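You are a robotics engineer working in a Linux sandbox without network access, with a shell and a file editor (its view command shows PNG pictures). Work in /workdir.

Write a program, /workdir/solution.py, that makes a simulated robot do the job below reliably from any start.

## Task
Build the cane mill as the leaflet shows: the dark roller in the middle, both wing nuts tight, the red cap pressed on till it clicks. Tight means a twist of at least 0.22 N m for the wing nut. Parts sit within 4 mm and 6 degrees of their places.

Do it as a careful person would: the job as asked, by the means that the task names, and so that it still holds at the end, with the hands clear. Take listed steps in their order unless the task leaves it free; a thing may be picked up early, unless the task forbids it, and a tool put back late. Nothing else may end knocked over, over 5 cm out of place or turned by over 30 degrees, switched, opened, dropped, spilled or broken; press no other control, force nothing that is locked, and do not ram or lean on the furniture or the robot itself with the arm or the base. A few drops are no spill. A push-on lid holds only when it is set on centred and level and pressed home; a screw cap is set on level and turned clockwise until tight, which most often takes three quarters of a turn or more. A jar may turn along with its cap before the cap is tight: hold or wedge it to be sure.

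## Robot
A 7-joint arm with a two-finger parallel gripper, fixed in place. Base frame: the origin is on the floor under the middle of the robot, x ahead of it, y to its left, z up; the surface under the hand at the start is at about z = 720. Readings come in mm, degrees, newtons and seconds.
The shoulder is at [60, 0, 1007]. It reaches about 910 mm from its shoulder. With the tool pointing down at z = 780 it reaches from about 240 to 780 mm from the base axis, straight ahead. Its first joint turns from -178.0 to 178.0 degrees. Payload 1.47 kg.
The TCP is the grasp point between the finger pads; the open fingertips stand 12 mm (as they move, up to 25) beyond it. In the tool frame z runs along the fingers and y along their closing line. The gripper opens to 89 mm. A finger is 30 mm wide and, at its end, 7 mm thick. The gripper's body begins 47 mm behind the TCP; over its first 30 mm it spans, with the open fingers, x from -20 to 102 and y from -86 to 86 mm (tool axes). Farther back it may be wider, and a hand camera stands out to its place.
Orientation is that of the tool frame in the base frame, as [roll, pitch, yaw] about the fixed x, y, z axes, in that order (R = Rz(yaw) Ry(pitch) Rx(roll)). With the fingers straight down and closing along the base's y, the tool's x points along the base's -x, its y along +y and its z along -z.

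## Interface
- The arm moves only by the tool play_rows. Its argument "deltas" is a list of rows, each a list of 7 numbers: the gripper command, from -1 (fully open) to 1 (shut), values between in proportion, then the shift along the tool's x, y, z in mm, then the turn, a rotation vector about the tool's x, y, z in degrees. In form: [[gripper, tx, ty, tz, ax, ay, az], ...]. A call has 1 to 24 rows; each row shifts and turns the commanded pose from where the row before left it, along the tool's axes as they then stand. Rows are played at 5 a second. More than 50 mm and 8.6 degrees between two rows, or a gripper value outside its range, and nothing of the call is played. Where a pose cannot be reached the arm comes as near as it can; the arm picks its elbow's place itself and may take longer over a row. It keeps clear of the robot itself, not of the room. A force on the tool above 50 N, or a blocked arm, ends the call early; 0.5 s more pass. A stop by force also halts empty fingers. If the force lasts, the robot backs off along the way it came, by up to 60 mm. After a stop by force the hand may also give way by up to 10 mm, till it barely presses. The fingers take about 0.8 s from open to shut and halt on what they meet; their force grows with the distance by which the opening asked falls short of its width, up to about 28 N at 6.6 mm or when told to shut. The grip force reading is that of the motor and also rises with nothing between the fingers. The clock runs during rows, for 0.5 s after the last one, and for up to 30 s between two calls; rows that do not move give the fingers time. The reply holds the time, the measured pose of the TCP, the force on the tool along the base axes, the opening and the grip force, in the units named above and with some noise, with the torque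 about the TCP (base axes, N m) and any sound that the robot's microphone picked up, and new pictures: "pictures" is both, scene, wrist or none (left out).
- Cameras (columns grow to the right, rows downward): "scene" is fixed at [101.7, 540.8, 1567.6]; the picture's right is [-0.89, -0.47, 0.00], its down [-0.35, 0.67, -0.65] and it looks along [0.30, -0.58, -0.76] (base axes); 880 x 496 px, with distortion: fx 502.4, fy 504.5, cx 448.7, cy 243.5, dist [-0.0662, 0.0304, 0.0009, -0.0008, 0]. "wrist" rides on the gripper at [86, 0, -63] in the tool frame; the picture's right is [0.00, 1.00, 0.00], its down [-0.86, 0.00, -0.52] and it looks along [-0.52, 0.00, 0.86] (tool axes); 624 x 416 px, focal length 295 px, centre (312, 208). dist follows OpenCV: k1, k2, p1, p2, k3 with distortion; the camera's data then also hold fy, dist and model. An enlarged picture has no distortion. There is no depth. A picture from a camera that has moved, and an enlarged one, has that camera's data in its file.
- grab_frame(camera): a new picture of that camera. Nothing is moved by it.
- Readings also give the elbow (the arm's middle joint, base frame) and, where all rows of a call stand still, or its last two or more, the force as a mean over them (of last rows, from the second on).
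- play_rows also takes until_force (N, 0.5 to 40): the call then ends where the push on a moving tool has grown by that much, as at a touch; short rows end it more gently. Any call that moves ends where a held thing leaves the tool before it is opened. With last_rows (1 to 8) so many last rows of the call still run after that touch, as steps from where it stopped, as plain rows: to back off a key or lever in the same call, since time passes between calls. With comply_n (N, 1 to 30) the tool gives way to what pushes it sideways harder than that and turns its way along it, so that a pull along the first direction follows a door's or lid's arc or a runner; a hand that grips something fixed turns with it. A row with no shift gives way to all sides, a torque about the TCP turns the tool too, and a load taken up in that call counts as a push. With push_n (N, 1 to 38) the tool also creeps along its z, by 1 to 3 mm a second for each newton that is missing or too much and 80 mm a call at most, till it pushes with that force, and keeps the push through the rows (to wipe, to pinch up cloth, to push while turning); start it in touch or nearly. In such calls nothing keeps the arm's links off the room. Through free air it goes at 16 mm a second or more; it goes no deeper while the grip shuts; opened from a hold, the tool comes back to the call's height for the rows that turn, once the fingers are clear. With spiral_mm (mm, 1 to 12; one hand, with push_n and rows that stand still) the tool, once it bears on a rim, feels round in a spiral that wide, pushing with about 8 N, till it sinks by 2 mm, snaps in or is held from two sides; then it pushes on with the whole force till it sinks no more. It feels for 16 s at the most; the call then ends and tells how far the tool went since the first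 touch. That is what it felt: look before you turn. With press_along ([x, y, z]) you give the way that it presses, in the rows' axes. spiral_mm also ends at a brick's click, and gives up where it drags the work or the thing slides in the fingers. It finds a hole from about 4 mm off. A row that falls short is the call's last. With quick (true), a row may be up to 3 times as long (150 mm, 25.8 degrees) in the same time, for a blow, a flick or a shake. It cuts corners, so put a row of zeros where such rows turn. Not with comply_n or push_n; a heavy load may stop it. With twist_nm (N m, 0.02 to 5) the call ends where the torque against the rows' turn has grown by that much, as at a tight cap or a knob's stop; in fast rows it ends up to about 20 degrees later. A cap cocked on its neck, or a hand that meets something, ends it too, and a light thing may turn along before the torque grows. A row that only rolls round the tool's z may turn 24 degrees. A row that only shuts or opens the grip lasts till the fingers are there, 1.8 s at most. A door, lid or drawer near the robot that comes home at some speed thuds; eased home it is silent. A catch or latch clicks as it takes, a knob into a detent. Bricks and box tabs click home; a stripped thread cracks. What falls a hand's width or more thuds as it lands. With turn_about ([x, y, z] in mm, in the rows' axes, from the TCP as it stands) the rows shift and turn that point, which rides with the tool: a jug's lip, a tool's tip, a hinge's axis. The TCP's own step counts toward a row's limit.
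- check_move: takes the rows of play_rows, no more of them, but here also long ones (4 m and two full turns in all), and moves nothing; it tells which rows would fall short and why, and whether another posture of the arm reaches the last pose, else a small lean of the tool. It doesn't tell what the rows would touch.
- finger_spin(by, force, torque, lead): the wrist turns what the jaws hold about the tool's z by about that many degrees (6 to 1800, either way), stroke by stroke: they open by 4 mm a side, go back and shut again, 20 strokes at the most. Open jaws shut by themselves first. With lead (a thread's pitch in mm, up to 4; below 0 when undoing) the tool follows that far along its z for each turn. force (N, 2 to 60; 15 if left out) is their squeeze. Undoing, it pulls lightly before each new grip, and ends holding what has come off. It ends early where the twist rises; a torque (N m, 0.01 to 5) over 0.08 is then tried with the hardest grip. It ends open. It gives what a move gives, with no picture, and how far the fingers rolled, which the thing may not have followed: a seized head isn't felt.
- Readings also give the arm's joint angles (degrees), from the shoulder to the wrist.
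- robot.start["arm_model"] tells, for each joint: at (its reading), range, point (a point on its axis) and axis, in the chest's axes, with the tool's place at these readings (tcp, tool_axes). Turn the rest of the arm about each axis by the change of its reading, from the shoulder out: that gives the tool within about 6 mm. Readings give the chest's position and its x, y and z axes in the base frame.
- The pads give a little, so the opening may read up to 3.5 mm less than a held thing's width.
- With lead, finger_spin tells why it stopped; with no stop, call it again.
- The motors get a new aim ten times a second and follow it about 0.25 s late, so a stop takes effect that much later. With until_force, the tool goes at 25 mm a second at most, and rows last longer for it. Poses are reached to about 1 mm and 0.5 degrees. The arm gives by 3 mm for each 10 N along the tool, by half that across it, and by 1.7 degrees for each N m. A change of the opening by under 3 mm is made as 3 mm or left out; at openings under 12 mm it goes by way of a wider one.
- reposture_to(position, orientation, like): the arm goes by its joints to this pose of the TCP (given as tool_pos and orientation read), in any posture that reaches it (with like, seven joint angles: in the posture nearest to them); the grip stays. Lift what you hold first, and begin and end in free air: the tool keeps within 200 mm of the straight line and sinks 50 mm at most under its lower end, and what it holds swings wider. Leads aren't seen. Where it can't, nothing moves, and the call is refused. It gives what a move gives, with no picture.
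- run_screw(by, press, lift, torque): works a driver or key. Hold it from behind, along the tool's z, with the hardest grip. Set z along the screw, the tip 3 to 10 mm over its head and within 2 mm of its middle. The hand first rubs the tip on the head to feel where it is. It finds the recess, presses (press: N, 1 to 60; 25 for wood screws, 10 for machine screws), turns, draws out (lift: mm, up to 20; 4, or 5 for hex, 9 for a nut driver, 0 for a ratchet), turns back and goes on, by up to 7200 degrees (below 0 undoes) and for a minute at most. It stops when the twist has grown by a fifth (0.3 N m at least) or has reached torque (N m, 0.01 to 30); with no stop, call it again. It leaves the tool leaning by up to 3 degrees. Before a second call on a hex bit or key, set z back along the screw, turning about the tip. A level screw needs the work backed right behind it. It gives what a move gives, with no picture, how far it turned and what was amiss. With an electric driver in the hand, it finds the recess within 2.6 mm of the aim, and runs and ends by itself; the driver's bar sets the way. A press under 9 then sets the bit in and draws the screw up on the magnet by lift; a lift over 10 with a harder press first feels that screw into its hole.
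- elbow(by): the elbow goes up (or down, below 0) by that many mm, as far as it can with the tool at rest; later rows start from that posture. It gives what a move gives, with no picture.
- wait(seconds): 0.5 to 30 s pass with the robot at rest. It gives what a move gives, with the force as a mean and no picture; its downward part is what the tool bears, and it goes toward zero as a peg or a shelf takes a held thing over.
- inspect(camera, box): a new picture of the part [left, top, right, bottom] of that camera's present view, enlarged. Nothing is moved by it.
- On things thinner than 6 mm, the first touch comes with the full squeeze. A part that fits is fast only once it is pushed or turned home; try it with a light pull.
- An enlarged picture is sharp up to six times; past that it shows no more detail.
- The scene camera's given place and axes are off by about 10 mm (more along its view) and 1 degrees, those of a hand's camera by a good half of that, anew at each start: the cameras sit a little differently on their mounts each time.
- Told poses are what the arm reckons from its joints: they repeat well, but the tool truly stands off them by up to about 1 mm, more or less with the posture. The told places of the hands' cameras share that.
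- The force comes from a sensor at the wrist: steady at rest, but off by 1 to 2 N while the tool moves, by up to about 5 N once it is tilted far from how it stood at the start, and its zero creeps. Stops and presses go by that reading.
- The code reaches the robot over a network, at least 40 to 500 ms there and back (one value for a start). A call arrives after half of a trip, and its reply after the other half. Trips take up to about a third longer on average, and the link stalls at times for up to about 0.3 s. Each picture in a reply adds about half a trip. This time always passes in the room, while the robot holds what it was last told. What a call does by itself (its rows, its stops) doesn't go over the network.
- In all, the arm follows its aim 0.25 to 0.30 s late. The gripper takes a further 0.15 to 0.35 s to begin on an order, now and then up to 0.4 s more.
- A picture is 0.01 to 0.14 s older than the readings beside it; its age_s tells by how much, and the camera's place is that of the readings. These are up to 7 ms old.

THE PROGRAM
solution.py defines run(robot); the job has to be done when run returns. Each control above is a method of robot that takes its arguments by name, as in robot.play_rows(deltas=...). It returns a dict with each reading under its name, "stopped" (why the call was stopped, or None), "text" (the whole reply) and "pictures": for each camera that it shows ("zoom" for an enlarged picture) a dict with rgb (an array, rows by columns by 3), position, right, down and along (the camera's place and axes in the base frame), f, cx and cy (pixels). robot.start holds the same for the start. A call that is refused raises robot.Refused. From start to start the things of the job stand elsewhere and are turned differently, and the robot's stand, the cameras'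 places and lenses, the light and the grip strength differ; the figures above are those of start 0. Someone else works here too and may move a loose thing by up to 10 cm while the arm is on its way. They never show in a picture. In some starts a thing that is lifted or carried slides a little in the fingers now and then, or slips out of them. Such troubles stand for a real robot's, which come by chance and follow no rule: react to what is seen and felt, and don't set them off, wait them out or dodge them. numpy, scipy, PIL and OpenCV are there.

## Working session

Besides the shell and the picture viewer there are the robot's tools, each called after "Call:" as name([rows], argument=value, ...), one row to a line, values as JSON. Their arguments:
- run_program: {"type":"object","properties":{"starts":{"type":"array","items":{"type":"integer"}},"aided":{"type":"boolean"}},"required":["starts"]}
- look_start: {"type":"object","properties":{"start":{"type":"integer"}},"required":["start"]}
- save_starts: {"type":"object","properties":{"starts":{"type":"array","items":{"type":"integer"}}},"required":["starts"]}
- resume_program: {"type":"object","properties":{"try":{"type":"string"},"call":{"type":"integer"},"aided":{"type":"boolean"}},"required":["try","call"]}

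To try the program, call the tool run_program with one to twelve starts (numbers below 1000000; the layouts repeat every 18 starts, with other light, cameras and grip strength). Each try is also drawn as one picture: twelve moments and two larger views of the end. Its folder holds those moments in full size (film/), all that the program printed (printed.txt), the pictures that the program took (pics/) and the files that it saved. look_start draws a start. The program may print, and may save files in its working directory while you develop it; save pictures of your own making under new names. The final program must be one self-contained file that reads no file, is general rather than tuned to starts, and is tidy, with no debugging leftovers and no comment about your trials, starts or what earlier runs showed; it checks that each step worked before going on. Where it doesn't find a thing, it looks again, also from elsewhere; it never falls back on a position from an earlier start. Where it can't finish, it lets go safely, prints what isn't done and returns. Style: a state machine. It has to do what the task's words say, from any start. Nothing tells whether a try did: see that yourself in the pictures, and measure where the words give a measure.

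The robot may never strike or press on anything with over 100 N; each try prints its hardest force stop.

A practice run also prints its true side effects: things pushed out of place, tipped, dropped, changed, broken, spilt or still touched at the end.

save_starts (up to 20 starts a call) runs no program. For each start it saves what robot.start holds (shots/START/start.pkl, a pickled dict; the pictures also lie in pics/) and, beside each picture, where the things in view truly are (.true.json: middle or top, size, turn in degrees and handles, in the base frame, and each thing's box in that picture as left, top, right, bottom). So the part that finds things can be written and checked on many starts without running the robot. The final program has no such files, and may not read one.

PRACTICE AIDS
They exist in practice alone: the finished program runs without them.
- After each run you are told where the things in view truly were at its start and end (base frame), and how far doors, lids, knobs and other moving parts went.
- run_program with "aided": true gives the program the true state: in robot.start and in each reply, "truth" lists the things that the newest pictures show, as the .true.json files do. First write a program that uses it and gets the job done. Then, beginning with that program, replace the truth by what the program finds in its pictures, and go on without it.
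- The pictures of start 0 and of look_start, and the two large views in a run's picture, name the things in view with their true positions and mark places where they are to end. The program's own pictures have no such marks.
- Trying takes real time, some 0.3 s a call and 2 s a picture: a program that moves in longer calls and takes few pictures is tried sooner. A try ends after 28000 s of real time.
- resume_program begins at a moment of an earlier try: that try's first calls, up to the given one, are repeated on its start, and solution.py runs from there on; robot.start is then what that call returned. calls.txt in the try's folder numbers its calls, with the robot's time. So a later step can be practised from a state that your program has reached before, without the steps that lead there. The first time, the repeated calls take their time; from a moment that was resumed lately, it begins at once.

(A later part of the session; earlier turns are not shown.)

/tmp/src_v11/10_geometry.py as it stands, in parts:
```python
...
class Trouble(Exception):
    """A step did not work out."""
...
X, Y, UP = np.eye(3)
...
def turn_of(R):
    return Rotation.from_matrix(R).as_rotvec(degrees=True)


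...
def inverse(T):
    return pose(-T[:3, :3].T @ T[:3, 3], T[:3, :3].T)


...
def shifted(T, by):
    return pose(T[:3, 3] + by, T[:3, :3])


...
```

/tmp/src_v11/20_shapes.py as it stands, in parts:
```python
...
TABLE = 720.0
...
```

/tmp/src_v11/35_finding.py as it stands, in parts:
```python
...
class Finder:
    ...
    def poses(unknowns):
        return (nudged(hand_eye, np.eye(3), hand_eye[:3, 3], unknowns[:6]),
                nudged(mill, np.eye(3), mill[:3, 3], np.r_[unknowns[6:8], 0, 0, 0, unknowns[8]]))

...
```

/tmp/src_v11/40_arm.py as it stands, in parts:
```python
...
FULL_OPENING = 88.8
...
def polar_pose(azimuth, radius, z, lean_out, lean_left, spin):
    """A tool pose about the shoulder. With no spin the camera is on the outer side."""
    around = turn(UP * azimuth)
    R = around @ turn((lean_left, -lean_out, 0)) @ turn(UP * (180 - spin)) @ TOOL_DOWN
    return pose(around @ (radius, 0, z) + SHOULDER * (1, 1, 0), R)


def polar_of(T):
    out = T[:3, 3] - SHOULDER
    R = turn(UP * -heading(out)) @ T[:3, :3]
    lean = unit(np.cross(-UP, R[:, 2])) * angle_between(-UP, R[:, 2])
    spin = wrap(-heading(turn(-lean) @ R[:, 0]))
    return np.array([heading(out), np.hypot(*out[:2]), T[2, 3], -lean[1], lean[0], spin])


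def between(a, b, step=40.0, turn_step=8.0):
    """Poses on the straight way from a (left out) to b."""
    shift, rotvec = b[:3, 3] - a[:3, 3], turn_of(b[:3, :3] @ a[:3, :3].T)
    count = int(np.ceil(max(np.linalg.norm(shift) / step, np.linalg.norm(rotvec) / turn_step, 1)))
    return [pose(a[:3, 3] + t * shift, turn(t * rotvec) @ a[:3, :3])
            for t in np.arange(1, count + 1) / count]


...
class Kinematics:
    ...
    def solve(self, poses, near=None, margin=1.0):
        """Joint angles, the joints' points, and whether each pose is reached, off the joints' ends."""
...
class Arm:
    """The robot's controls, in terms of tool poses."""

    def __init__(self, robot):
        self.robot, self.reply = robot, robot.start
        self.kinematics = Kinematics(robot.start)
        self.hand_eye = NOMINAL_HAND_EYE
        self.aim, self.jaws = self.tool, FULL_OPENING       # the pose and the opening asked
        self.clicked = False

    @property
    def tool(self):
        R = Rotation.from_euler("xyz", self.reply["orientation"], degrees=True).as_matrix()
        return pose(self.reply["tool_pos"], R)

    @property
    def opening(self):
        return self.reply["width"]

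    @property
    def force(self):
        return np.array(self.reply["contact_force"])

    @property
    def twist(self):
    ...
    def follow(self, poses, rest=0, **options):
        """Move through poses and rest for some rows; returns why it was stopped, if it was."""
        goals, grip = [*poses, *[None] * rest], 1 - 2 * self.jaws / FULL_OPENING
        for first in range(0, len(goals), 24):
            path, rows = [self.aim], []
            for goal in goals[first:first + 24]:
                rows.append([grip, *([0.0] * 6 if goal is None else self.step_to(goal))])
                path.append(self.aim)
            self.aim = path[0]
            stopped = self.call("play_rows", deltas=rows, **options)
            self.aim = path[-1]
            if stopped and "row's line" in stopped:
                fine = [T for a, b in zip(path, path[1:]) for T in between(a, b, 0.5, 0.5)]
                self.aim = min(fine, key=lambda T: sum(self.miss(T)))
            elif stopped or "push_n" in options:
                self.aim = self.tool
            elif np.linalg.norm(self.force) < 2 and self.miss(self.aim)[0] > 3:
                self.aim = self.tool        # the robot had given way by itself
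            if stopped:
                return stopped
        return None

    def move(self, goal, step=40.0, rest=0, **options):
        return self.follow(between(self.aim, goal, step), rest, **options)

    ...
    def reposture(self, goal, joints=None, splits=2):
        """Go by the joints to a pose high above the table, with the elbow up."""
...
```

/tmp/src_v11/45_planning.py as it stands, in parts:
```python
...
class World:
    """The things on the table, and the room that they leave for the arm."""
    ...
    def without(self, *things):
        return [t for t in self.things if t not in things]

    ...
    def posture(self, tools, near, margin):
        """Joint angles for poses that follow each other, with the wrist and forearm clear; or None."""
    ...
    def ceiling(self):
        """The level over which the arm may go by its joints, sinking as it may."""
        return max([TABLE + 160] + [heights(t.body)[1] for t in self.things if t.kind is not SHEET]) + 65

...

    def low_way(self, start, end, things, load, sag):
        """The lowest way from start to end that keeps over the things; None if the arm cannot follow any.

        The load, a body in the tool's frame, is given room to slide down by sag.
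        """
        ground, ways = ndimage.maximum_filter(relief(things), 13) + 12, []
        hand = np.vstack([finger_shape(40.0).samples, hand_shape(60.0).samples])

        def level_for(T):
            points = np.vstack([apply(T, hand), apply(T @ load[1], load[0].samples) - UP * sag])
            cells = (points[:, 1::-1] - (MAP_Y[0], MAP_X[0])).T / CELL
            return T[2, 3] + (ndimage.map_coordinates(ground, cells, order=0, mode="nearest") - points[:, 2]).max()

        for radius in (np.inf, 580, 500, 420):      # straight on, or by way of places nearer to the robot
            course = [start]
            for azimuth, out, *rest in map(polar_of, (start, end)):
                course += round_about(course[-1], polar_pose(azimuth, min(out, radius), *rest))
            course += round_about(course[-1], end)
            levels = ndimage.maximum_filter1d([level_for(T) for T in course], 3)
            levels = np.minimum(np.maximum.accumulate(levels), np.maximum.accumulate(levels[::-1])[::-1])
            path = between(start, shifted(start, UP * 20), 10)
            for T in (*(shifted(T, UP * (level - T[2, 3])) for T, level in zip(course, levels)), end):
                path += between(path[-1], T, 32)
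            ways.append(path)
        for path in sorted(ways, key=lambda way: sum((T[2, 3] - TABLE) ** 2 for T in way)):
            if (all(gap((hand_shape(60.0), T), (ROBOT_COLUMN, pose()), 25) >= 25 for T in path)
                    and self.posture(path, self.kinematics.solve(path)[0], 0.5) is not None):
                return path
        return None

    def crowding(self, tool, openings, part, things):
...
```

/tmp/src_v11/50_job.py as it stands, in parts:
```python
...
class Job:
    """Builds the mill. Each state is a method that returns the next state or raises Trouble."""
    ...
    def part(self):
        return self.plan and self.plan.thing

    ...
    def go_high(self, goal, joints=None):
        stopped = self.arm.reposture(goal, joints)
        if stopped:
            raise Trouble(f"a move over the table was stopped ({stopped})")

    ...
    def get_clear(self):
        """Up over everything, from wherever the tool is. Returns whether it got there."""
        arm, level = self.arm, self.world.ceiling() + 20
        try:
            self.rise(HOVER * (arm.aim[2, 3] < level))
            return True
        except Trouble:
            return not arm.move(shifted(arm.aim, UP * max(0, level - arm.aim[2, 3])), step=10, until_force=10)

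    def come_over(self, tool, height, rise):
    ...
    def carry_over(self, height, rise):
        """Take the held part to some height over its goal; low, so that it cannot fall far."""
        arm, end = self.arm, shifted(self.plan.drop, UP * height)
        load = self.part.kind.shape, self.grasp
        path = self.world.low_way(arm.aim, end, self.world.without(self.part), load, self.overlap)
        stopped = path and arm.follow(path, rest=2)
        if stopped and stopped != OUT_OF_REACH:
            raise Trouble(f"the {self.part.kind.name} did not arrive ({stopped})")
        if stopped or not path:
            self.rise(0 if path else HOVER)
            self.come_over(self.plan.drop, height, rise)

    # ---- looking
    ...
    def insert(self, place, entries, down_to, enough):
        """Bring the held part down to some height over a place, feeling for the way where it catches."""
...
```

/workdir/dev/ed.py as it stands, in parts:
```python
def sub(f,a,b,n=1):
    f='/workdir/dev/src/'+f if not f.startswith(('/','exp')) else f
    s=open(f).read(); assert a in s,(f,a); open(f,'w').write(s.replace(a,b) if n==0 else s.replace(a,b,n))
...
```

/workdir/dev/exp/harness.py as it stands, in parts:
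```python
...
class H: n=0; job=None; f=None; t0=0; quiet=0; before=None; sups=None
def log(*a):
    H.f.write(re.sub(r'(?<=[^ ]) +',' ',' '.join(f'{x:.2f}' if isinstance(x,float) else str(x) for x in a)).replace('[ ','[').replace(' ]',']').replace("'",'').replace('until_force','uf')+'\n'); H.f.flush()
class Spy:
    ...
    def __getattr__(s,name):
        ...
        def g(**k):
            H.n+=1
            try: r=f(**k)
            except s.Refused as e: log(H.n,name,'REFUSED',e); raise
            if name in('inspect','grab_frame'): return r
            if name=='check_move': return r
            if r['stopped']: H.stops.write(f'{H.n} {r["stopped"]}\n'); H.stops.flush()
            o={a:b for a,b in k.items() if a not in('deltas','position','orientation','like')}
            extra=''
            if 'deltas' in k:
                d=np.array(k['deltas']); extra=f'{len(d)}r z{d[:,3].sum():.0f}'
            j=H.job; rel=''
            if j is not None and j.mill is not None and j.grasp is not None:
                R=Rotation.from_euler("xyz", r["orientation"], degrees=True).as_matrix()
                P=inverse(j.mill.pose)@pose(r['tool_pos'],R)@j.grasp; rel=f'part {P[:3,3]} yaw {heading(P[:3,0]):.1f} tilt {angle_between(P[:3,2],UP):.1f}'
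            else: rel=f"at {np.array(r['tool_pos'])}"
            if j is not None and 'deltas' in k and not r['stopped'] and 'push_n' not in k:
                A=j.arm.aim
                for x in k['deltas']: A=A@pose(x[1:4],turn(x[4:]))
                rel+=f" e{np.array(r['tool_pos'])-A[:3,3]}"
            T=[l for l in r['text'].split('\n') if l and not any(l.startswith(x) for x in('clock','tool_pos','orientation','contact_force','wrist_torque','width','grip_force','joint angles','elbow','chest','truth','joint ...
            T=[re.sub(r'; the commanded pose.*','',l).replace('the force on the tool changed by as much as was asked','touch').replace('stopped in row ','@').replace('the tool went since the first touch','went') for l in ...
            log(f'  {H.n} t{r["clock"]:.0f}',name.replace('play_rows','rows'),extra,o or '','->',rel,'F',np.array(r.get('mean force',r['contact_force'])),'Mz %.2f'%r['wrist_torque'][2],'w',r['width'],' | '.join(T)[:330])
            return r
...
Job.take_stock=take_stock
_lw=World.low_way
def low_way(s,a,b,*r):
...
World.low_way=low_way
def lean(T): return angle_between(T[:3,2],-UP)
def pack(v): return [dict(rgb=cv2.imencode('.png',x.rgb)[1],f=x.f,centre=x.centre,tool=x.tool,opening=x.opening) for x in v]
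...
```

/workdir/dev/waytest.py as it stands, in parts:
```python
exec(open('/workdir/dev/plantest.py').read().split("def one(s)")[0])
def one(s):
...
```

```bash
cd /workdir/dev; cat ed.py; cat > /tmp/e1.py <<'E'
import sys; sys.path.insert(0,'/workdir/dev')
from ed import *
sub('40_arm.py','''    @property
    def force(self):''','''    @property
    def grip(self):
        """The gripper command for the opening asked."""
        return 1 - 2 * self.jaws / FULL_OPENING

    @property
    def force(self):''')
sub('40_arm.py','''        goals, grip = [*poses, *[None] * rest], 1 - 2 * self.jaws / FULL_OPENING
''','''        goals = [*poses, *[None] * rest]
''')
sub('40_arm.py','rows.append([grip, *(','rows.append([self.grip, *(')
sub('40_arm.py','''    def move(self, goal, step=40.0''','''    def can_follow(self, poses):
        """Whether the arm would get through the poses from the posture that it is in."""
        stride = int(np.ceil(len(poses) / 24))
        steps = (inverse(a) @ b for a, b in itertools.pairwise([self.aim, *poses[::-stride][::-1]]))
        rows = [[self.grip, *T[:3, 3].tolist(), *turn_of(T[:3, :3]).tolist()] for T in steps]
        try:
            return "fall short" not in self.robot.check_move(deltas=rows)["text"]
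        except self.robot.Refused:
            return False

    def move(self, goal, step=40.0''')
sub('45_planning.py','''    def low_way(self, start, end, things, load, sag):
        """The lowest way from start to end that keeps over the things; None if the arm cannot follow any.
''','''    def low_ways(self, start, end, things, load, sag):
        """Ways from start to end that keep just over the things, the lowest first.
''')
sub('45_planning.py','''                    and self.posture(path, self.kinematics.solve(path)[0], 0.5) is not None):
                return path
        return None
''','''                    and self.posture(path, self.kinematics.solve(path)[0], 0.5) is not None):
                yield path
''')
sub('50_job.py','''        stopped = self.arm.reposture(goal, joints)
        if stopped:
            raise Trouble(f"a move over''','''        """Go by the joints, which is safe only over everything."""
        if self.arm.aim[2, 3] < self.world.ceiling() - 30 and not self.get_clear():
            raise Trouble("the hand did not get clear of the table")
        stopped = self.arm.reposture(goal, joints)
        if stopped:
            raise Trouble(f"a move over''')
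sub('50_job.py','''            return not arm.move(shifted(arm.aim, UP * max(0, level - arm.aim[2, 3])), step=10, until_force=10)
''','''            azimuth, radius, z, *lean, spin = polar_of(arm.aim)
        for out, share in ((0, 1), (0, 0), (100, 1), (-100, 1), (100, 0), (-100, 0), (200, 1), (200, 0)):
            top = polar_pose(azimuth, radius + out, max(z, level), *np.multiply(lean, share), spin)
            way = between(arm.aim, top, 10, 4)
            if arm.can_follow(way):
                return not arm.follow(way, until_force=10)
        return False
''')
sub('50_job.py','''        arm, end = self.arm, shifted(self.plan.drop, UP * height)
        load = self.part.kind.shape, self.grasp
        path = self.world.low_way(arm.aim, end, self.world.without(self.part), load, self.overlap)
        stopped = path and arm.follow(path, rest=2)
''','''        arm, drop, load = self.arm, self.plan.drop, (self.part.kind.shape, self.grasp)
        ways = self.world.low_ways(arm.aim, shifted(drop, UP * height), self.world.without(self.part), load,
                                   self.overlap)
        down_and_up = [drop, drop, shifted(drop, UP * rise)]
        path = next((way for way in ways if arm.can_follow(way + down_and_up)), None)
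        stopped = path and arm.follow(path, rest=2)
''')
sub('50_job.py','''            self.come_over(self.plan.drop, height, rise)
''','''            self.come_over(drop, height, rise)
''')
E
python /tmp/e1.py; python - <<'E'
p='/workdir/dev/exp/harness.py'; s=open(p).read()
a=s.index('_lw=World.low_way'); b=s.index('def lean(T)')
s=s[:a]+'''_cf=Arm.can_follow
def can_follow(s,p):
    r=_cf(s,p); log('  way','low' if r else 'BLOCKED',len(p),'z',np.array([T[2,3]-TABLE for T in p[2::max(1,len(p)//8)]]).round().astype(int),'' if r else H.said[:200]); return r
Arm.can_follow=can_follow
_co=Job.come_over
def come_over(s,*a):
    if s.grasp is not None: log('  way HIGH')
    return _co(s,*a)
Job.come_over=come_over
'''+s[b:]
s=s.replace("if name=='check_move': return r","if name=='check_move': H.said=r['text']; return r")
s=s.replace("""'w',r['width'],' | '""","""'w',r['width'],*(['q',np.round(r['joint angles']).astype(int),'ez %.0f'%r['elbow'][2]] if abs(r['joint angles'][2])>25 or abs(r['joint angles'][4])>110 else []),' | '""")
open(p,'w').write(s)
E
sed -i 's/path=w.low_way(\(.*\),load,13);/path=next(w.low_ways(\1,load,13),None);/' waytest.py; grep -n low_way waytest.py; ls ../runs/048_start119/snap_8[5-7]*; grep -n -E "^ ?(86[0-4]) " ../runs/048_start119/calls.txt | cut -c1-120; grep -c REFUSED ../runs/048_start119/log.txt
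```

```text
def sub(f,a,b,n=1):
    f='/workdir/dev/src/'+f if not f.startswith(('/','exp')) else f
    s=open(f).read(); assert a in s,(f,a); open(f,'w').write(s.replace(a,b) if n==0 else s.replace(a,b,n))
def between(f,start,end,new):
    """replace from the start marker up to (not including) the end marker"""
    f='/workdir/dev/src/'+f if not f.startswith(('/','exp')) else f
    s=open(f).read(); i=s.index(start); j=len(s) if end is None else s.index(end,i+1)
    open(f,'w').write(s[:i]+new+s[j:])
8:        t=time.time(); path=next(w.low_ways(p.pick,shifted(p.drop,UP*h),others,load,13),None); tw=max(tw,time.time()-t)
../runs/048_start119/snap_862.pkl
860:860 1718.8 s inspect
861:861 1720.4 s play_rows
862:862 1720.6 s inspect
863:863 1730.0 s play_rows
864:864 1733.1 s reposture_to
3
```

```bash
cd /workdir/dev; cat > /tmp/e2.py <<'E'
import sys; sys.path.insert(0,'/workdir/dev')
from ed import *
between('40_arm.py','    def can_follow(self, poses):','        rows = [[self.grip','''    def can_follow(self, way, *then):
        """Whether the arm, in the posture that it is in, would get along a way and then to up to two poses."""
        stride = int(np.ceil(len(way) / 22))
        steps = (inverse(a) @ b for a, b in itertools.pairwise([self.aim, *way[::-stride][::-1], *then]))
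''')
sub('50_job.py','''        down_and_up = [drop, drop, shifted(drop, UP * rise)]
        path = next((way for way in ways if arm.can_follow(way + down_and_up)), None)
''','''        path = next((way for way in ways if arm.can_follow(way, drop, shifted(drop, UP * rise))), None)
''')
sub('exp/harness.py','''def can_follow(s,p):
    r=_cf(s,p);''','''def can_follow(s,p,*t):
    r=_cf(s,p,*t);''')
E
python /tmp/e2.py; awk 'length>120' src/*.py; python dbuild.py 99 ../runs/048_start119/snap_862.pkl
```

```text
2525 lines
```

Call:
resume_program(try="048_start119", call=862)

```text
start 119: the program ran to its end; ended at 2078 s after 189 calls; force stops 0; side effects: none; picture: runs/050_start119/film.png
truly, at the start (base frame, mm): pale roller middle [569.0, 267.0, 744.0], turned -103.0 degrees; brass bush middle [517.0, 118.0, 731.0], turned 133.0 degrees; brass bush middle [732.0, -26.0, 731.0], turned -105.0 degrees; brass bush middle [519.0, 257.0, 731.0], turned -105.0 degrees; black pillar middle [678.0, -424.0, 757.0], turned 17.0 degrees; brass bush middle [791.0, 206.0, 731.0], turned 138.0 degrees; brass bush middle [595.0, 407.0, 731.0], turned -169.0 degrees; brass bush middle [411.0, 220.0, 731.0], turned 116.0 degrees; dark king roller middle [460.0, 39.0, 798.0], turned -106.0 degrees; red head beam middle [484.0, -482.0, 726.0], turned -95.0 degrees; yellow gear middle [505.0, -71.0, 731.0], turned 174.0 degrees; yellow gear middle [570.0, -349.0, 731.0], turned -110.0 degrees; black pillar middle [510.0, -184.0, 757.0], turned 31.0 degrees; yellow gear middle [807.0, -362.0, 731.0], turned 105.0 degrees; mill crank middle [686.0, -335.0, 751.0], turned 99.0 degrees; juice strainer middle [455.0, -156.0, 744.0], turned -90.0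 degrees
truly, at the end (base frame, mm): pale roller middle [631.0, -182.0, 818.0], turned 15.0 degrees; brass bush middle [631.0, -80.0, 849.0], turned -94.0 degrees; black pillar middle [630.0, -237.0, 801.0], turned 7.0 degrees; dark king roller middle [631.0, -131.0, 830.0], turned -180.0 degrees; red head beam middle [631.0, -131.0, 845.0], turned -90.0 degrees; yellow gear middle [631.0, -80.0, 871.0], turned -165.0 degrees; yellow gear middle [631.0, -131.0, 871.0], turned -90.0 degrees; black pillar middle [630.0, -25.0, 801.0], turned 1.0 degrees; yellow gear middle [631.0, -182.0, 871.0], turned 15.0 degrees; mill crank middle [586.0, -131.0, 912.0], turned -179.0 degrees; juice strainer middle [581.0, -130.0, 765.0], turned -90.0 degrees; pale roller middle [630.0, -80.0, 818.0], turned 104.0 degrees; wing nut middle [630.0, -236.0, 864.0], turned 130.0 degrees; wing nut middle [630.0, -24.0, 864.0], turned 156.0 degrees; red shaft cap middle [630.0, -131.0, 906.0], turned 30.0 degrees; strainer holder middle [455.0, -156.0, 728.0], turned -89.0 degrees
built 20 calls 1051 real 445s cpu 30s
```

```bash
cd /workdir/dev; grep -E "way |TROUBLE|REFUSED|out of reach|plan | ez " ../runs/050_start119/log.txt | cut -c1-300 | head -70
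```

```text
  plan gear [808.1 -361.8 731.]@0 build=False g0 hc1.6 c8.7 lean 57/57 spin -41/6 to [469.8 158.5 758.1]
  864 t1735 reposture_to -> at [659. -202.7 993.5] F [-0.7 0.6 -0.4] Mz -0.02 w 88.80 q [-12 10 -6 117 -113 20 112] ez 1287 
  way low 40 z [63 163 218 190 81 81 66 64] 
  876 t1765 rows 18r z94 -> part [-165.6 277.5 26.3] yaw -164.9 tilt 0.4 e[-15.1 -14.5 6.2] F [-0.1 0.2 -1.8] Mz -0.04 w 26.80 q [115 50 -72 156 175 39 -120] ez 1184 out of reach, approached as far as the arm can: row 14 (row 14: the arm would meet the robots body; short by 8.0 mm and 0.0 degrees)
876 TROUBLE in set_down: there is no free way for the arm
  877 t1767 rows 4r z0 -> part [-165.9 276.6 26.1] yaw -164.9 tilt 0.4 e[-0.3 -0.8 -0.2] F [-0.1 0.2 -1.8] Mz -0.06 w 26.80 q [115 50 -72 156 175 39 -120] ez 1184 
  way BLOCKED 21 z [94 114 134 154 174 194 214 233 253 273] would fall short: row 1, 2, 3, 4, 5, 6, 7, 8, 9, 10, 11, 12, 13, 14, 15, 16, 17, 18, 19, 20, 21 (row 1: the arm would meet the robots body; short by 6.0 mm and 0.0 degrees; another posture of the arm
  way low 21 z [94 114 134 154 174 194 214 233 253 273] 
  880 t1777 rows 21r z-174 {uf: 10} -> part [-200.8 268.2 243.] yaw -165.0 tilt 57.0 e[-0.1 0. -0.8] F [-0.1 0.6 -2.] Mz -0.01 w 26.80 q [156 -32 -114 90 151 -78 -149] ez 1246 
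881 reposture_to REFUSED it found no way there; nothing moved
882 reposture_to REFUSED it found no way there; nothing moved
  883 t1779 reposture_to -> part [23.9 224. 387.7] yaw 178.6 tilt 13.6 F [-0.1 0.2 -1.6] Mz -0.04 w 26.80 q [123 -27 -84 97 111 -43 -110] ez 1271 
884 reposture_to REFUSED it found no way there; nothing moved
  885 t1782 rows 8r z-36 -> part [43.8 313.7 585.2] yaw -162.4 tilt 34.0 e[-0.6 -0.1 0.1] F [0.2 0.2 -1.8] Mz -0.04 w 26.80 q [113 -32 -66 92 101 -22 -113] ez 1267 
886 reposture_to REFUSED it found no way there; nothing moved
887 reposture_to REFUSED it found no way there; nothing moved
  888 t1785 rows 7r z0 -> part [-69.5 449.5 616.9] yaw -129.5 tilt 23.5 e[-0.1 -0.1 -0.5] F [0.4 0.1 -1.6] Mz 0.02 w 26.80 q [151 -48 -54 65 114 -53 -164] ez 1224 
889 reposture_to REFUSED it found no way there; nothing moved
  890 t1788 rows 15r z161 -> part [-143.4 325.8 340.5] yaw -147.4 tilt 37.4 F [0.1 0.5 0.2] Mz -0.02 w 0.00 q [151 -48 -78 80 126 -85 -144] ez 1210 heard: thud | @11: the held thing left the tool
  891 t1793 rows 24r z110 {uf: 4} -> part [-143.5 326. 221.3] yaw -147.4 tilt 37.4 e[-0.1 0.3 -0.2] F [0.3 0.3 0.1] Mz -0.01 w 0.00 q [143 -52 -82 102 121 -68 -137] ez 1191 
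  892 t1799 rows 24r z110 {uf: 4} -> part [-143.6 326.1 102.7] yaw -147.4 tilt 37.4 e[-0.2 0.3 0.2] F [0.1 0.3 0.1] Mz -0.02 w 0.00 q [143 -55 -94 115 111 -54 -128] ez 1172 
  893 t1804 rows 24r z110 {uf: 4} -> part [-144. 326.2 3.2] yaw -147.5 tilt 37.5 F [-0.5 0.2 1.3] Mz -0.03 w 0.00 q [148 -58 -107 120 97 -42 -117] ez 1151 @22: touch
  894 t1806 rows 3r z0 -> at [501.6 196.2 759.4] e[-0.2 -0.1 -0.3] F [0.1 0.1 0.3] Mz -0.01 w 34.00 q [148 -58 -107 120 97 -42 -117] ez 1151 
  way low 24 z [69 98 127 156 186 215 244 273] 
  896 t1816 rows 24r z-216 {uf: 10} -> at [502.2 196.1 993.4] e[0.4 -0.2 0.1] F [0.3 0.5 0.1] Mz -0.02 w 34.00 q [143 -53 -81 99 121 -71 -137] ez 1191 
  897 t1819 rows 3r z0 -> at [502.1 196.1 993.1] e[0.3 -0.2 -0.2] F [0.2 0.3 -0.] Mz -0.01 w 88.80 q [143 -53 -81 99 121 -71 -137] ez 1191 
  plan gear [484.6 233. 731.]@0 build=True g0 hc0.0 c0.0 lean 0/0 spin 6/57 to [630.5 -181.6 898.4]
  way low 31 z [63 63 63 63 63 79 103 169 240 251] 
918 TROUBLE in seat: the gear did not arrive (stopped in row 11: the held thing left the tool; the commanded pose is now the measured one)
  plan gear [453.5 147.7 731.]@0 build=True g0 hc0.0 c0.0 lean 0/0 spin 15/57 to [630.5 -181.6 898.4]
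  way low 27 z [63 63 63 63 79 126 188 251 222] 
  plan crank [424. 328.6 750.]@0 build=True g0 hc0.0 c0.3 lean 0/0 spin -3/-13 to [630.5 -130.6 910.]
  way low 35 z [72 72 72 72 114 118 150 242 255] 
968 TROUBLE in seat: the crank did not arrive (stopped in row 5: the held thing left the tool; the commanded pose is now the measured one)
  plan crank [460.8 303.2 732.]@90 build=False g1 hc3.6 c10.1 lean 57/33 spin -94/2 to [472.1 260.9 767.5]
  way low 25 z [62 96 120 132 133 126 108 80] 
  plan crank [479.3 213.5 750.]@0 build=True g0 hc0.0 c0.4 lean 0/0 spin 82/-13 to [630.5 -130.6 910.]
  way low 25 z [72 72 117 126 137 175 242 260] 
  plan red cap [452.9 -229.9 728.]@0 build=True g0 hc0.0 c0.0 lean 0/0 spin 1/2 to [630.5 -130.6 928.9]
  way low 22 z [53 110 167 221 236 259 276 276 241 241] 
```

```bash
cd /workdir/dev; grep -E "case|q0|end|up" ../runs/047_start110/sing.txt | cut -c1-170 | paste - - - - | sed 's/  */ /g; s/\. / /g; s/\.\]/]/g' | cut -c1-330; sed -n 1,14p ../runs/047_start110/sing.txt
```

```text
case [-140 532.1 788 -0 -0 88.3] -> [-110 457.3 792.4 59.7 6.4 -6.2]	 q0 [-135 26 -6 114 4 40 86]	 end [-118 39 2 157 -11 -75 -5] mine [-119 39 2 157 -11 -75 -5] t 8.8/5.0 worst 1.0 elbow 1201 	 up [-117 -16 -6 164 -32 -30 17] 
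case [-124.9 456.4 787.2 56.8 4.9 -4.9] -> [-125.1 478.4 798.2 -3 -0.1 -2 ]	 q0 [-136 37 6 157 -8 -71 -7]	 end [-144 19 19 123 -9 42 5] mine [-125 18 -0 123 -0 41 -2] t 4.7/2.2 worst 0.6 elbow 1267 	 up [-141 3 17 108 -1 72 -1] 
case [-125.3 456.1 787.2 56.4 8.2 -8.3] -> [-124.7 478.4 798.2 -3 0.3 4.9]	 q0 [-133 37 -0 157 -15 -70 -4]	 end [-152 21 28 123 -14 43 15] mine [-125 18 0 123 0 41 4] t 4.8/2.2 worst 0.8 elbow 1265 	 up [-150 3 26 108 -1 72 6] 
case [-140 387 785 0 0 -130.6] -> [-110 459.9 790.9 60 -0 0 ]	 q0 [-132 5 -8 146 2 29 -132]	 end [-143 46 33 156 4 -76 -25] mine [-110 40 0 156 -0 -76 -0] t 8.7/4.8 worst 0.8 elbow 1178 	 up [-144 -19 26 165 -25 -31 24] 
case [-125.1 480.5 787.2 -0.7 0 -148.9] -> [-124.9 459.8 790.9 60 2.1 -2 ]	 q0 [-123 19 -2 125 1 36 -150]	 end [-155 45 28 156 0 -76 -22] mine [-128 40 1 156 -4 -76 -2] t 10.5/5.8 worst 0.8 elbow 1183 	 up [-150 -17 15 165 -25 -31 20] 
case [-133.3 451.5 789.6 54.2 17.7 -18.1] -> [-116.7 490.3 792.1 -33 -1.7 -2.9]	 q0 [-139 11 -1 150 147 41 -168]	 end [-110 44 -9 84 4 86 -5] mine [-116 44 -0 83 -1 86 -2] t 6.9/3.5 worst 0.8 elbow 1183 	 up [-109 35 -12 64 4 114 -6] 
case [-140 584.9 810.2 -17.4 -7.8 -160.8] -> [-110 517.7 829.8 -44.5 -6.9 -8.9]	 q0 [-138 47 1 72 -8 78 -155]	 end [-100 65 -19 43 8 117 -13] mine [-108 64 -0 43 -5 117 -7] t 8.8/4.8 worst 0.7 elbow 1084 	 up [-104 71 -18 18 8 136 -13] out of reach
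case [-124.9 548.6 793.4 22 24.8 139.2] -> [-125.1 540.8 828 56.9 -3 3.1]	 q0 [-131 24 1 122 65 28 77]	 end [ -71 25 -51 132 173 25 -153] mine [-120 30 -3 146 5 -53 1] t 10.4/5.8 worst 0.8 elbow 1259 	 up [ 1 8 -119 123 141 -7 -130] 
case [-126.2 400.8 794.4 1 33.1 78.7] -> [-123.8 368.6 823.1 55.6 12.5 -12.7]	 q0 [-138 12 -2 136 45 49 29]	 end [-140 -11 11 168 153 36 -166] mine [-149 28 7 174 -25 -74 -14] t 8.4/4.5 worst 1.0 elbow 1296 	 up [-131 -54 12 170 73 16 -71] 
case [-110 495.4 794.6 24.9 -21.6 -143.5] -> [-140 471.9 792.5 56.9 3.1 -3.1]	 q0 [-100 16 -8 134 -75 21 -70]	 end [-175 15 36 144 -176 30 152] mine [-145 36 2 155 -5 -68 -3] t 10.7/6.5 worst 1.2 elbow 1276 out of reach	 up [-175 3 38 144 -176 20 159] out of reach
case [-110 376 785 -0 0 162.8] -> [-140 479.9 790.9 59.9 3.2 -3.1]	 q0 [-108 3 -2 148 0 28 162]	 end [-142 40 -1 153 -6 -72 -1] mine [-144 39 2 153 -5 -72 -2] t 10.5/6.0 worst 0.8 elbow 1199 	 up [-144 -12 -2 162 -16 -30 9] 
case [-110 300 785 0 -0 -7.1] -> [-140 480.5 790.9 55.9 -21.9 21.4]	 q0 [-104 -10 -6 163 -3 26 -5]	 end [-140 15 9 146 -142 46 164] mine [-104 41 -17 150 36 -60 16] t 5.4/3.0 worst 1.0 elbow 1276 	 up [-146 -18 7 146 -108 19 122] 
case [-110 300 789.6 -1.3 -33 -87.8] -> [-140 478.9 798.5 26.8 -2.9 6.1]	 q0 [-88 -1 -4 154 -43 49 -35]	 end [-124 13 -22 146 -39 -6 42] mine [-137 13 -13 142 -62 -4 61] t 8.6/4.8 worst 0.7 elbow 1281 	 up [-137 -16 -2 138 -8 31 13] 
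case [-125.4 467.4 790.7 -1.9 6.8 135.6] -> [-124.6 465.3 794.8 35 -0 0 ]	 q0 [-125 17 -2 127 12 39 124]	 end [-123 15 -2 155 -2 -25 1] mine [-125 15 0 155 -0 -25 0] t 10.0/5.2 worst 0.8 elbow 1277 	 up [-131 -22 7 149 6 18 -5] 
case [-140 300 785 0 -0 -63.8] -> [-110 459.9 790.9 59.9 3.2 -3.1]	 q0 [-133 -10 -7 163 -3 26 -62]	 end [-85 44 -28 156 -8 -78 19] mine [-115 40 2 156 -5 -76 -3] t 5.5/3.0 worst 0.8 elbow 1183 	 up [-79 -20 -28 166 12 -29 -17] 
case [-133.6 356.3 789.6 32 8.1 165.7] -> [-116.4 458.9 798.5 27 1.4 -3.1]	 q0 [-139 -2 10 155 137 8 35]	 end [-116 12 12 142 82 -6 -76] mine [-125 10 3 152 -19 -9 11] t 12.1/6.8 worst 0.7 elbow 1282 	 up [-98 -21 -18 142 -10 31 4] 
case [-125.3 468.1 787.2 55.7 12.1 -12.3] -> [-124.7 478.3 798.2 -3 -0.4 -6.9]	 q0 [-135 13 5 147 157 38 -173]	 end [-157 58 59 86 129 -69 -151] mine [-125 18 -0 123 -1 41 -6] t 4.7/2.2 worst 0.8 elbow 1137 	 up [-154 50 68 65 136 -93 -159] 
case [-140 300 785 0 0 -91.1] -> [-110 459.9 790.9 59.7 6.4 -6.1]	 q0 [-133 -10 -8 163 -3 26 -89]	 end [-92 43 -24 155 -14 -78 14] mine [-118 40 2 156 -11 -75 -5] t 7.7/3.5 worst 1.2 elbow 1187 	 up [-87 -19 -28 166 -10 -28 -4] 
case [-129.3 300 785 0 0 -162.8] -> [-120.7 459.9 790.9 59.7 6.4 -6.1]	 q0 [-122 -10 -8 163 -3 26 -161]	 end [ -10 -78 -116 157 7 -72 -74] mine [-129 40 2 156 -11 -75 -5] t 10.9/6.0 worst 0.9 elbow 1048 	 up [-51 -35 -55 161 46 -36 -59] 
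case [-125.3 456.7 787.2 56.5 7.2 -7.3] -> [-124.7 478.4 798.2 -3 0.3 4.9]	 q0 [-138 37 5 157 -12 -70 -7]	 end [-149 20 24 123 -12 42 13] mine [-125 18 0 123 0 41 4] t 4.9/2.2 worst 1.0 elbow 1266 	 up [-147 3 22 108 -1 72 5] 
case [-140.   532.1  788.    -0.    -0.    88.3] -> [-110.   457.3  792.4   59.7    6.4   -6.2]
  q0 [-135.   26.   -6.  114.    4.   40.   86.]
     [-137.   19.    2.  129.    2.   19.   68.] 
     [-142.   17.   13.  142.   -0.   -2.   48.] 
     [-136.   19.   11.  151.   -8.  -26.   34.] 
     [-127.   26.    6.  156.   -9.  -50.   15.] 
     [-118.   39.    2.  157.  -11.  -75.   -5.] 
  end [-118.   39.    2.  157.  -11.  -75.   -5.] mine [-119.   39.    2.  157.  -11.  -75.   -5.] t 8.8/5.0 worst 1.0 elbow 1201 
  up [-117.  -16.   -6.  164.  -32.  -30.   17.] 
case [-124.9  456.4  787.2   56.8    4.9   -4.9] -> [-125.1  478.4  798.2   -3.    -0.1   -2. ]
  q0 [-136.   37.    6.  157.   -8.  -71.   -7.]
     [-139.   14.   10.  152.  -11.  -16.    2.] 
     [-146.   16.   20.  130.   -9.   31.    4.] 
     [-144.   19.   19.  123.   -9.   42.    5.] 
```

```bash
cd /workdir/dev; cat highcases.py; grep -h "  plan " ../runs/04[168]_start*/log.txt | awk '{for(i=1;i<=NF;i++) if($i=="lean"){split($(i+1),a,"/"); if(a[1]>35||a[2]>35) print}}' | cut -c1-150 | head -70
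```

```text
from lib import *
import re
jobs=[]
for f in sorted(glob.glob('/workdir/runs/04[16]*/log.txt')):
    last=None
    for l in open(f):
        m=re.match(r'(\d+) \[\d+s\] CHOOSE',l)
        if m: last=int(m[1])
        if l.startswith('  way HIGH'): jobs.append((f.split('/')[3],last))
def one(job):
    d=snap_before(*job); j=fake_job(d); w=j.world; step=j.steps[len(j.built)]
    try: p,b=w.plan_for(step,j.mill.pose@step.place)
    except Trouble: return None
    h=(step.entries[0]-step.release+20) if b else 22
    return dict(job=job,snap=d,index=w.things.index(p.thing),start=p.pick,end=shifted(p.drop,UP*h),grasp=inverse(p.hold.tool),b=b)
if __name__=='__main__':
    import multiprocessing as mp
    with mp.Pool(3) as p: out=[o for o in p.map(one,jobs) if o]
    pickle.dump(out,open('high.pkl','wb')); print(len(out))
  plan wing nut [589.1 -53.9 729.3]@90 build=False g1 hc3.2 c8.0 lean 0/60 spin 88/-6 to [329.9 369.2 750.4]
  plan wing nut [333.8 382.5 729.4]@90 build=False g3 hc3.6 c7.3 lean 57/3 spin -5/-2 to [340.9 387.2 756.2]
  plan wing nut [338.6 378.4 729.4]@90 build=False g2 hc3.6 c7.3 lean 57/3 spin -8/5 to [341.8 386.6 756.2]
  plan bush [374. -30.4 731.5]@180 build=False g1 hc4.1 c11.0 lean 57/33 spin 102/3 to [404.9 381.1 750.3]
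  plan bush [389.2 364.9 735.9]@90 build=False g0 hc3.8 c9.2 lean 57/33 spin 4/3 to [396.2 372.5 756.9]
  plan wing nut [345.6 202.5 729.3]@90 build=False g1 hc5.5 c12.4 lean 57/33 spin -76/0 to [406.7 346.7 750.1]
  plan wing nut [442. 86.4 729.3]@90 build=False g1 hc2.0 c8.2 lean 0/60 spin -131/0 to [385.2 325.2 748.9]
  plan wing nut [441.8 86.3 729.3]@90 build=False g1 hc3.2 c8.7 lean 10/50 spin -130/0 to [384.7 324.7 753.1]
  plan crank [369.6 -488. 732.]@90 build=False g1 hc3.6 c9.7 lean 57/33 spin -83/6 to [344.9 -387.1 767.5]
  plan wing nut [704. 196.4 729.3]@90 build=False g1 hc2.0 c5.6 lean 0/60 spin 20/6 to [431.5 271.2 748.9]
  plan wing nut [438.4 279.5 730.7]@89 build=False g3 hc3.6 c7.2 lean 56/3 spin 8/-5 to [446.6 281.8 756.2]
  plan wing nut [440. 294. 729.4]@90 build=False g3 hc2.0 c6.7 lean 0/60 spin -153/-2 to [417.6 289.1 748.9]
  plan wing nut [480.2 207.3 729.3]@90 build=False g1 hc5.5 c10.9 lean 57/33 spin -18/-3 to [423.6 328.9 750.1]
  plan wing nut [327.4 -92.3 729.3]@90 build=False g1 hc2.0 c5.6 lean 0/60 spin 2/-3 to [402.1 307.3 748.9]
  plan wing nut [653.5 114. 729.3]@90 build=False g1 hc2.0 c5.7 lean 0/60 spin -65/0 to [385.2 325.2 748.9]
  plan wing nut [309.9 160.4 729.3]@90 build=False g1 hc2.0 c5.9 lean 0/60 spin 114/0 to [385.2 325.2 748.9]
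  plan dark roller [639. 145.4 768.8]@60 build=False g1 hc2.0 c7.0 lean 19/45 spin -161/-9 to [384.8 403.1 787.8]
  plan wing nut [303.9 137.6 729.3]@90 build=False g1 hc2.0 c5.7 lean 0/60 spin 23/-3 to [321.8 402.2 748.9]
  plan wing nut [329.1 412.7 729.4]@90 build=False g2 hc2.0 c6.2 lean 0/60 spin 131/-7 to [322.4 401.8 748.9]
  plan pale roller [749.8 497.6 744.]@90 build=False g1 hc2.9 c7.9 lean 36/36 spin 26/-128 to [435. 412. 756.1]
  plan pale roller [749.7 496.7 743.9]@90 build=False g1 hc3.6 c8.8 lean 37/36 spin 26/133 to [432. 411.5 758.7]
  plan pale roller [424.1 409.8 742.9]@90 build=False g1 hc2.0 c7.4 lean 33/57 spin 138/3 to [421.5 402.2 786.]
  plan pale roller [424.6 409.3 744.1]@90 build=False g1 hc2.0 c7.5 lean 33/57 spin 139/3 to [421.5 402.2 786.]
  plan pillar [326.7 298.3 732.4]@90 build=False g0 hc3.6 c10.2 lean 57/33 spin -100/3 to [332.9 301.7 785.7]
  plan pillar [326.6 298.8 732.4]@89 build=False g0 hc5.7 c11.1 lean 33/57 spin 79/-13 to [310. 270.8 781.1]
  plan bush [380.6 395.7 737.3]@86 build=False g0 hc1.8 c7.0 lean 29/57 spin -144/-3 to [378. -354.3 747.8]
  plan bush [381.4 396.2 736.4]@90 build=False g0 hc3.8 c9.2 lean 33/57 spin -144/-3 to [375. -351.3 750.5]
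  plan wing nut [437.8 263.3 729.3]@90 build=False g1 hc2.0 c5.9 lean 0/60 spin 111/0 to [385.2 325.2 748.9]
  plan wing nut [426.6 -109.3 729.3]@90 build=False g1 hc2.0 c7.0 lean 0/60 spin 163/-3 to [380.7 -357. 748.9]
  plan wing nut [308.6 77.5 729.3]@90 build=False g1 hc2.0 c5.8 lean 0/60 spin -7/21 to [345.4 -386.6 748.9]
  plan red cap [467.6 -234.8 729.7]@177 build=False g1 hc4.3 c10.7 lean 27/60 spin -132/137 to [486.1 -229.9 747.]
  plan wing nut [288.9 -159.9 729.3]@90 build=False g1 hc2.0 c6.2 lean 0/60 spin -64/-3 to [402.1 307.3 748.9]
  plan wing nut [418.3 322.1 729.4]@90 build=False g2 hc3.6 c7.3 lean 57/3 spin -12/-7 to [414.8 320.8 756.2]
  plan wing nut [317.8 336.1 729.3]@90 build=False g1 hc5.5 c12.1 lean 57/33 spin 114/-6 to [346.4 397.8 750.1]
  plan wing nut [348.1 -5.1 729.3]@90 build=False g1 hc2.0 c7.0 lean 0/60 spin -91/-6 to [331.2 371.5 748.9]
  plan wing nut [231.8 170.3 729.3]@90 build=False g1 hc2.0 c7.0 lean 0/60 spin -163/-6 to [331.2 371.5 748.9]
  plan wing nut [339.2 378.8 729.4]@90 build=False g2 hc3.6 c7.3 lean 57/3 spin -7/5 to [341.8 386.6 756.2]
  plan dark roller [639.7 144.4 768.8]@60 build=False g1 hc2.0 c7.0 lean 19/45 spin -160/30 to [331.7 462.9 787.8]
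  plan dark roller [639.8 145.2 768.9]@60 build=False g1 hc2.0 c7.0 lean 21/45 spin -158/30 to [331.7 462.9 787.8]
  plan bush [317.6 234.9 731.5]@180 build=False g1 hc4.1 c10.8 lean 57/33 spin 104/-6 to [348.3 401. 750.3]
  plan bush [333.6 383. 735.9]@90 build=False g0 hc3.8 c9.2 lean 57/33 spin -6/-6 to [342.2 390.5 756.9]
  plan wing nut [304.4 136.8 729.3]@90 build=False g1 hc2.0 c5.8 lean 0/60 spin 22/-6 to [331.2 371.5 748.9]
  plan wing nut [335.5 380.7 729.4]@90 build=False g3 hc2.0 c6.2 lean 0/60 spin 129/-2 to [330.6 371.8 748.9]
  plan crank [490.4 -177.9 732.]@90 build=False g1 hc4.5 c9.9 lean 33/57 spin 29/-4 to [481.5 -143. 765.9]
  plan pale roller [423.9 390.5 744.]@90 build=False g1 hc2.0 c8.8 lean 45/45 spin -78/-165 to [329.5 470.8 787.8]
  plan pale roller [424.1 391. 746.8]@91 build=False g1 hc2.0 c8.6 lean 47/45 spin -81/-165 to [329.5 470.8 787.8]
  plan pale roller [424. 390.7 744.1]@90 build=False g1 hc2.9 c9.0 lean 45/45 spin -76/165 to [331.9 464.7 783.5]
  plan pale roller [288. 533. 744.9]@90 build=False g1 hc2.0 c7.4 lean 33/57 spin -100/-0 to [330.4 468.3 786.]
  plan bush [337.6 380.5 731.5]@180 build=False g1 hc4.1 c9.5 lean 57/33 spin -7/-6 to [348.3 401. 750.3]
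  plan bush [337.3 379.5 735.9]@90 build=False g0 hc3.8 c9.2 lean 57/33 spin -5/-6 to [342.2 390.5 756.9]
  plan wing nut [589.7 -54.6 729.3]@90 build=False g1 hc3.2 c7.7 lean 0/60 spin 84/-6 to [329.9 369.2 750.4]
  plan wing nut [333.2 382.6 729.4]@90 build=False g3 hc3.6 c7.3 lean 57/3 spin -6/-2 to [340.9 387.2 756.2]
  plan dark roller [549.1 -24.8 756.8]@76 build=False g1 hc3.6 c10.6 lean 20/57 spin 41/92 to [510. 136.4 776.8]
  plan pale roller [568.4 266.4 744.]@90 build=False g1 hc2.0 c7.4 lean 33/57 spin -139/0 to [466.4 108.9 786.]
  plan pale roller [569.4 266.4 744.6]@90 build=False g1 hc2.0 c7.5 lean 34/57 spin -141/0 to [466.4 108.9 786.]
  plan wing nut [380.1 -2.5 729.3]@90 build=False g1 hc2.0 c5.6 lean 0/60 spin 46/6 to [470.3 158.6 748.9]
  plan wing nut [406.5 -289.6 729.3]@90 build=False g1 hc2.0 c6.5 lean 0/60 spin -145/6 to [470.3 158.6 748.9]
  plan gear [808.1 -361.8 731.]@0 build=False g0 hc1.6 c8.7 lean 57/57 spin -41/6 to [469.8 158.5 758.1]
  plan crank [445. 67.2 732.]@90 build=False g1 hc4.5 c9.9 lean 45/45 spin 11/-165 to [460. 229.4 769.9]
  plan bush [476.9 67. 733.8]@68 build=False g0 hc3.8 c8.8 lean 17/57 spin -42/-6 to [412.4 282.9 750.5]
  plan wing nut [374. 110.6 729.3]@90 build=False g1 hc2.0 c7.1 lean 0/60 spin 165/-6 to [418.1 288.6 748.9]
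  plan wing nut [423.3 297.5 729.4]@90 build=False g3 hc2.0 c6.1 lean 0/60 spin 129/-2 to [417.6 289.1 748.9]
  plan wing nut [421.6 296. 729.4]@90 build=False g3 hc2.0 c6.2 lean 0/60 spin 129/-2 to [417.6 289.1 748.9]
  plan wing nut [412. 342.2 729.4]@90 build=False g3 hc2.0 c5.6 lean 0/60 spin -55/-2 to [417.6 289.1 748.9]
  plan wing nut [387.4 270.2 729.3]@90 build=False g1 hc5.5 c12.1 lean 57/33 spin 126/0 to [406.7 346.7 750.1]
  plan wing nut [364. -6.2 729.3]@90 build=False g1 hc2.0 c5.9 lean 0/60 spin -111/0 to [385.2 325.2 748.9]
  plan bush [353.7 319.6 733.8]@68 build=False g0 hc0.9 c5.0 lean 58/10 spin 4/3 to [393.5 369.8 749.6]
  plan wing nut [345.7 201.4 729.3]@90 build=False g1 hc5.5 c12.3 lean 57/33 spin -76/0 to [406.7 346.7 750.1]
```

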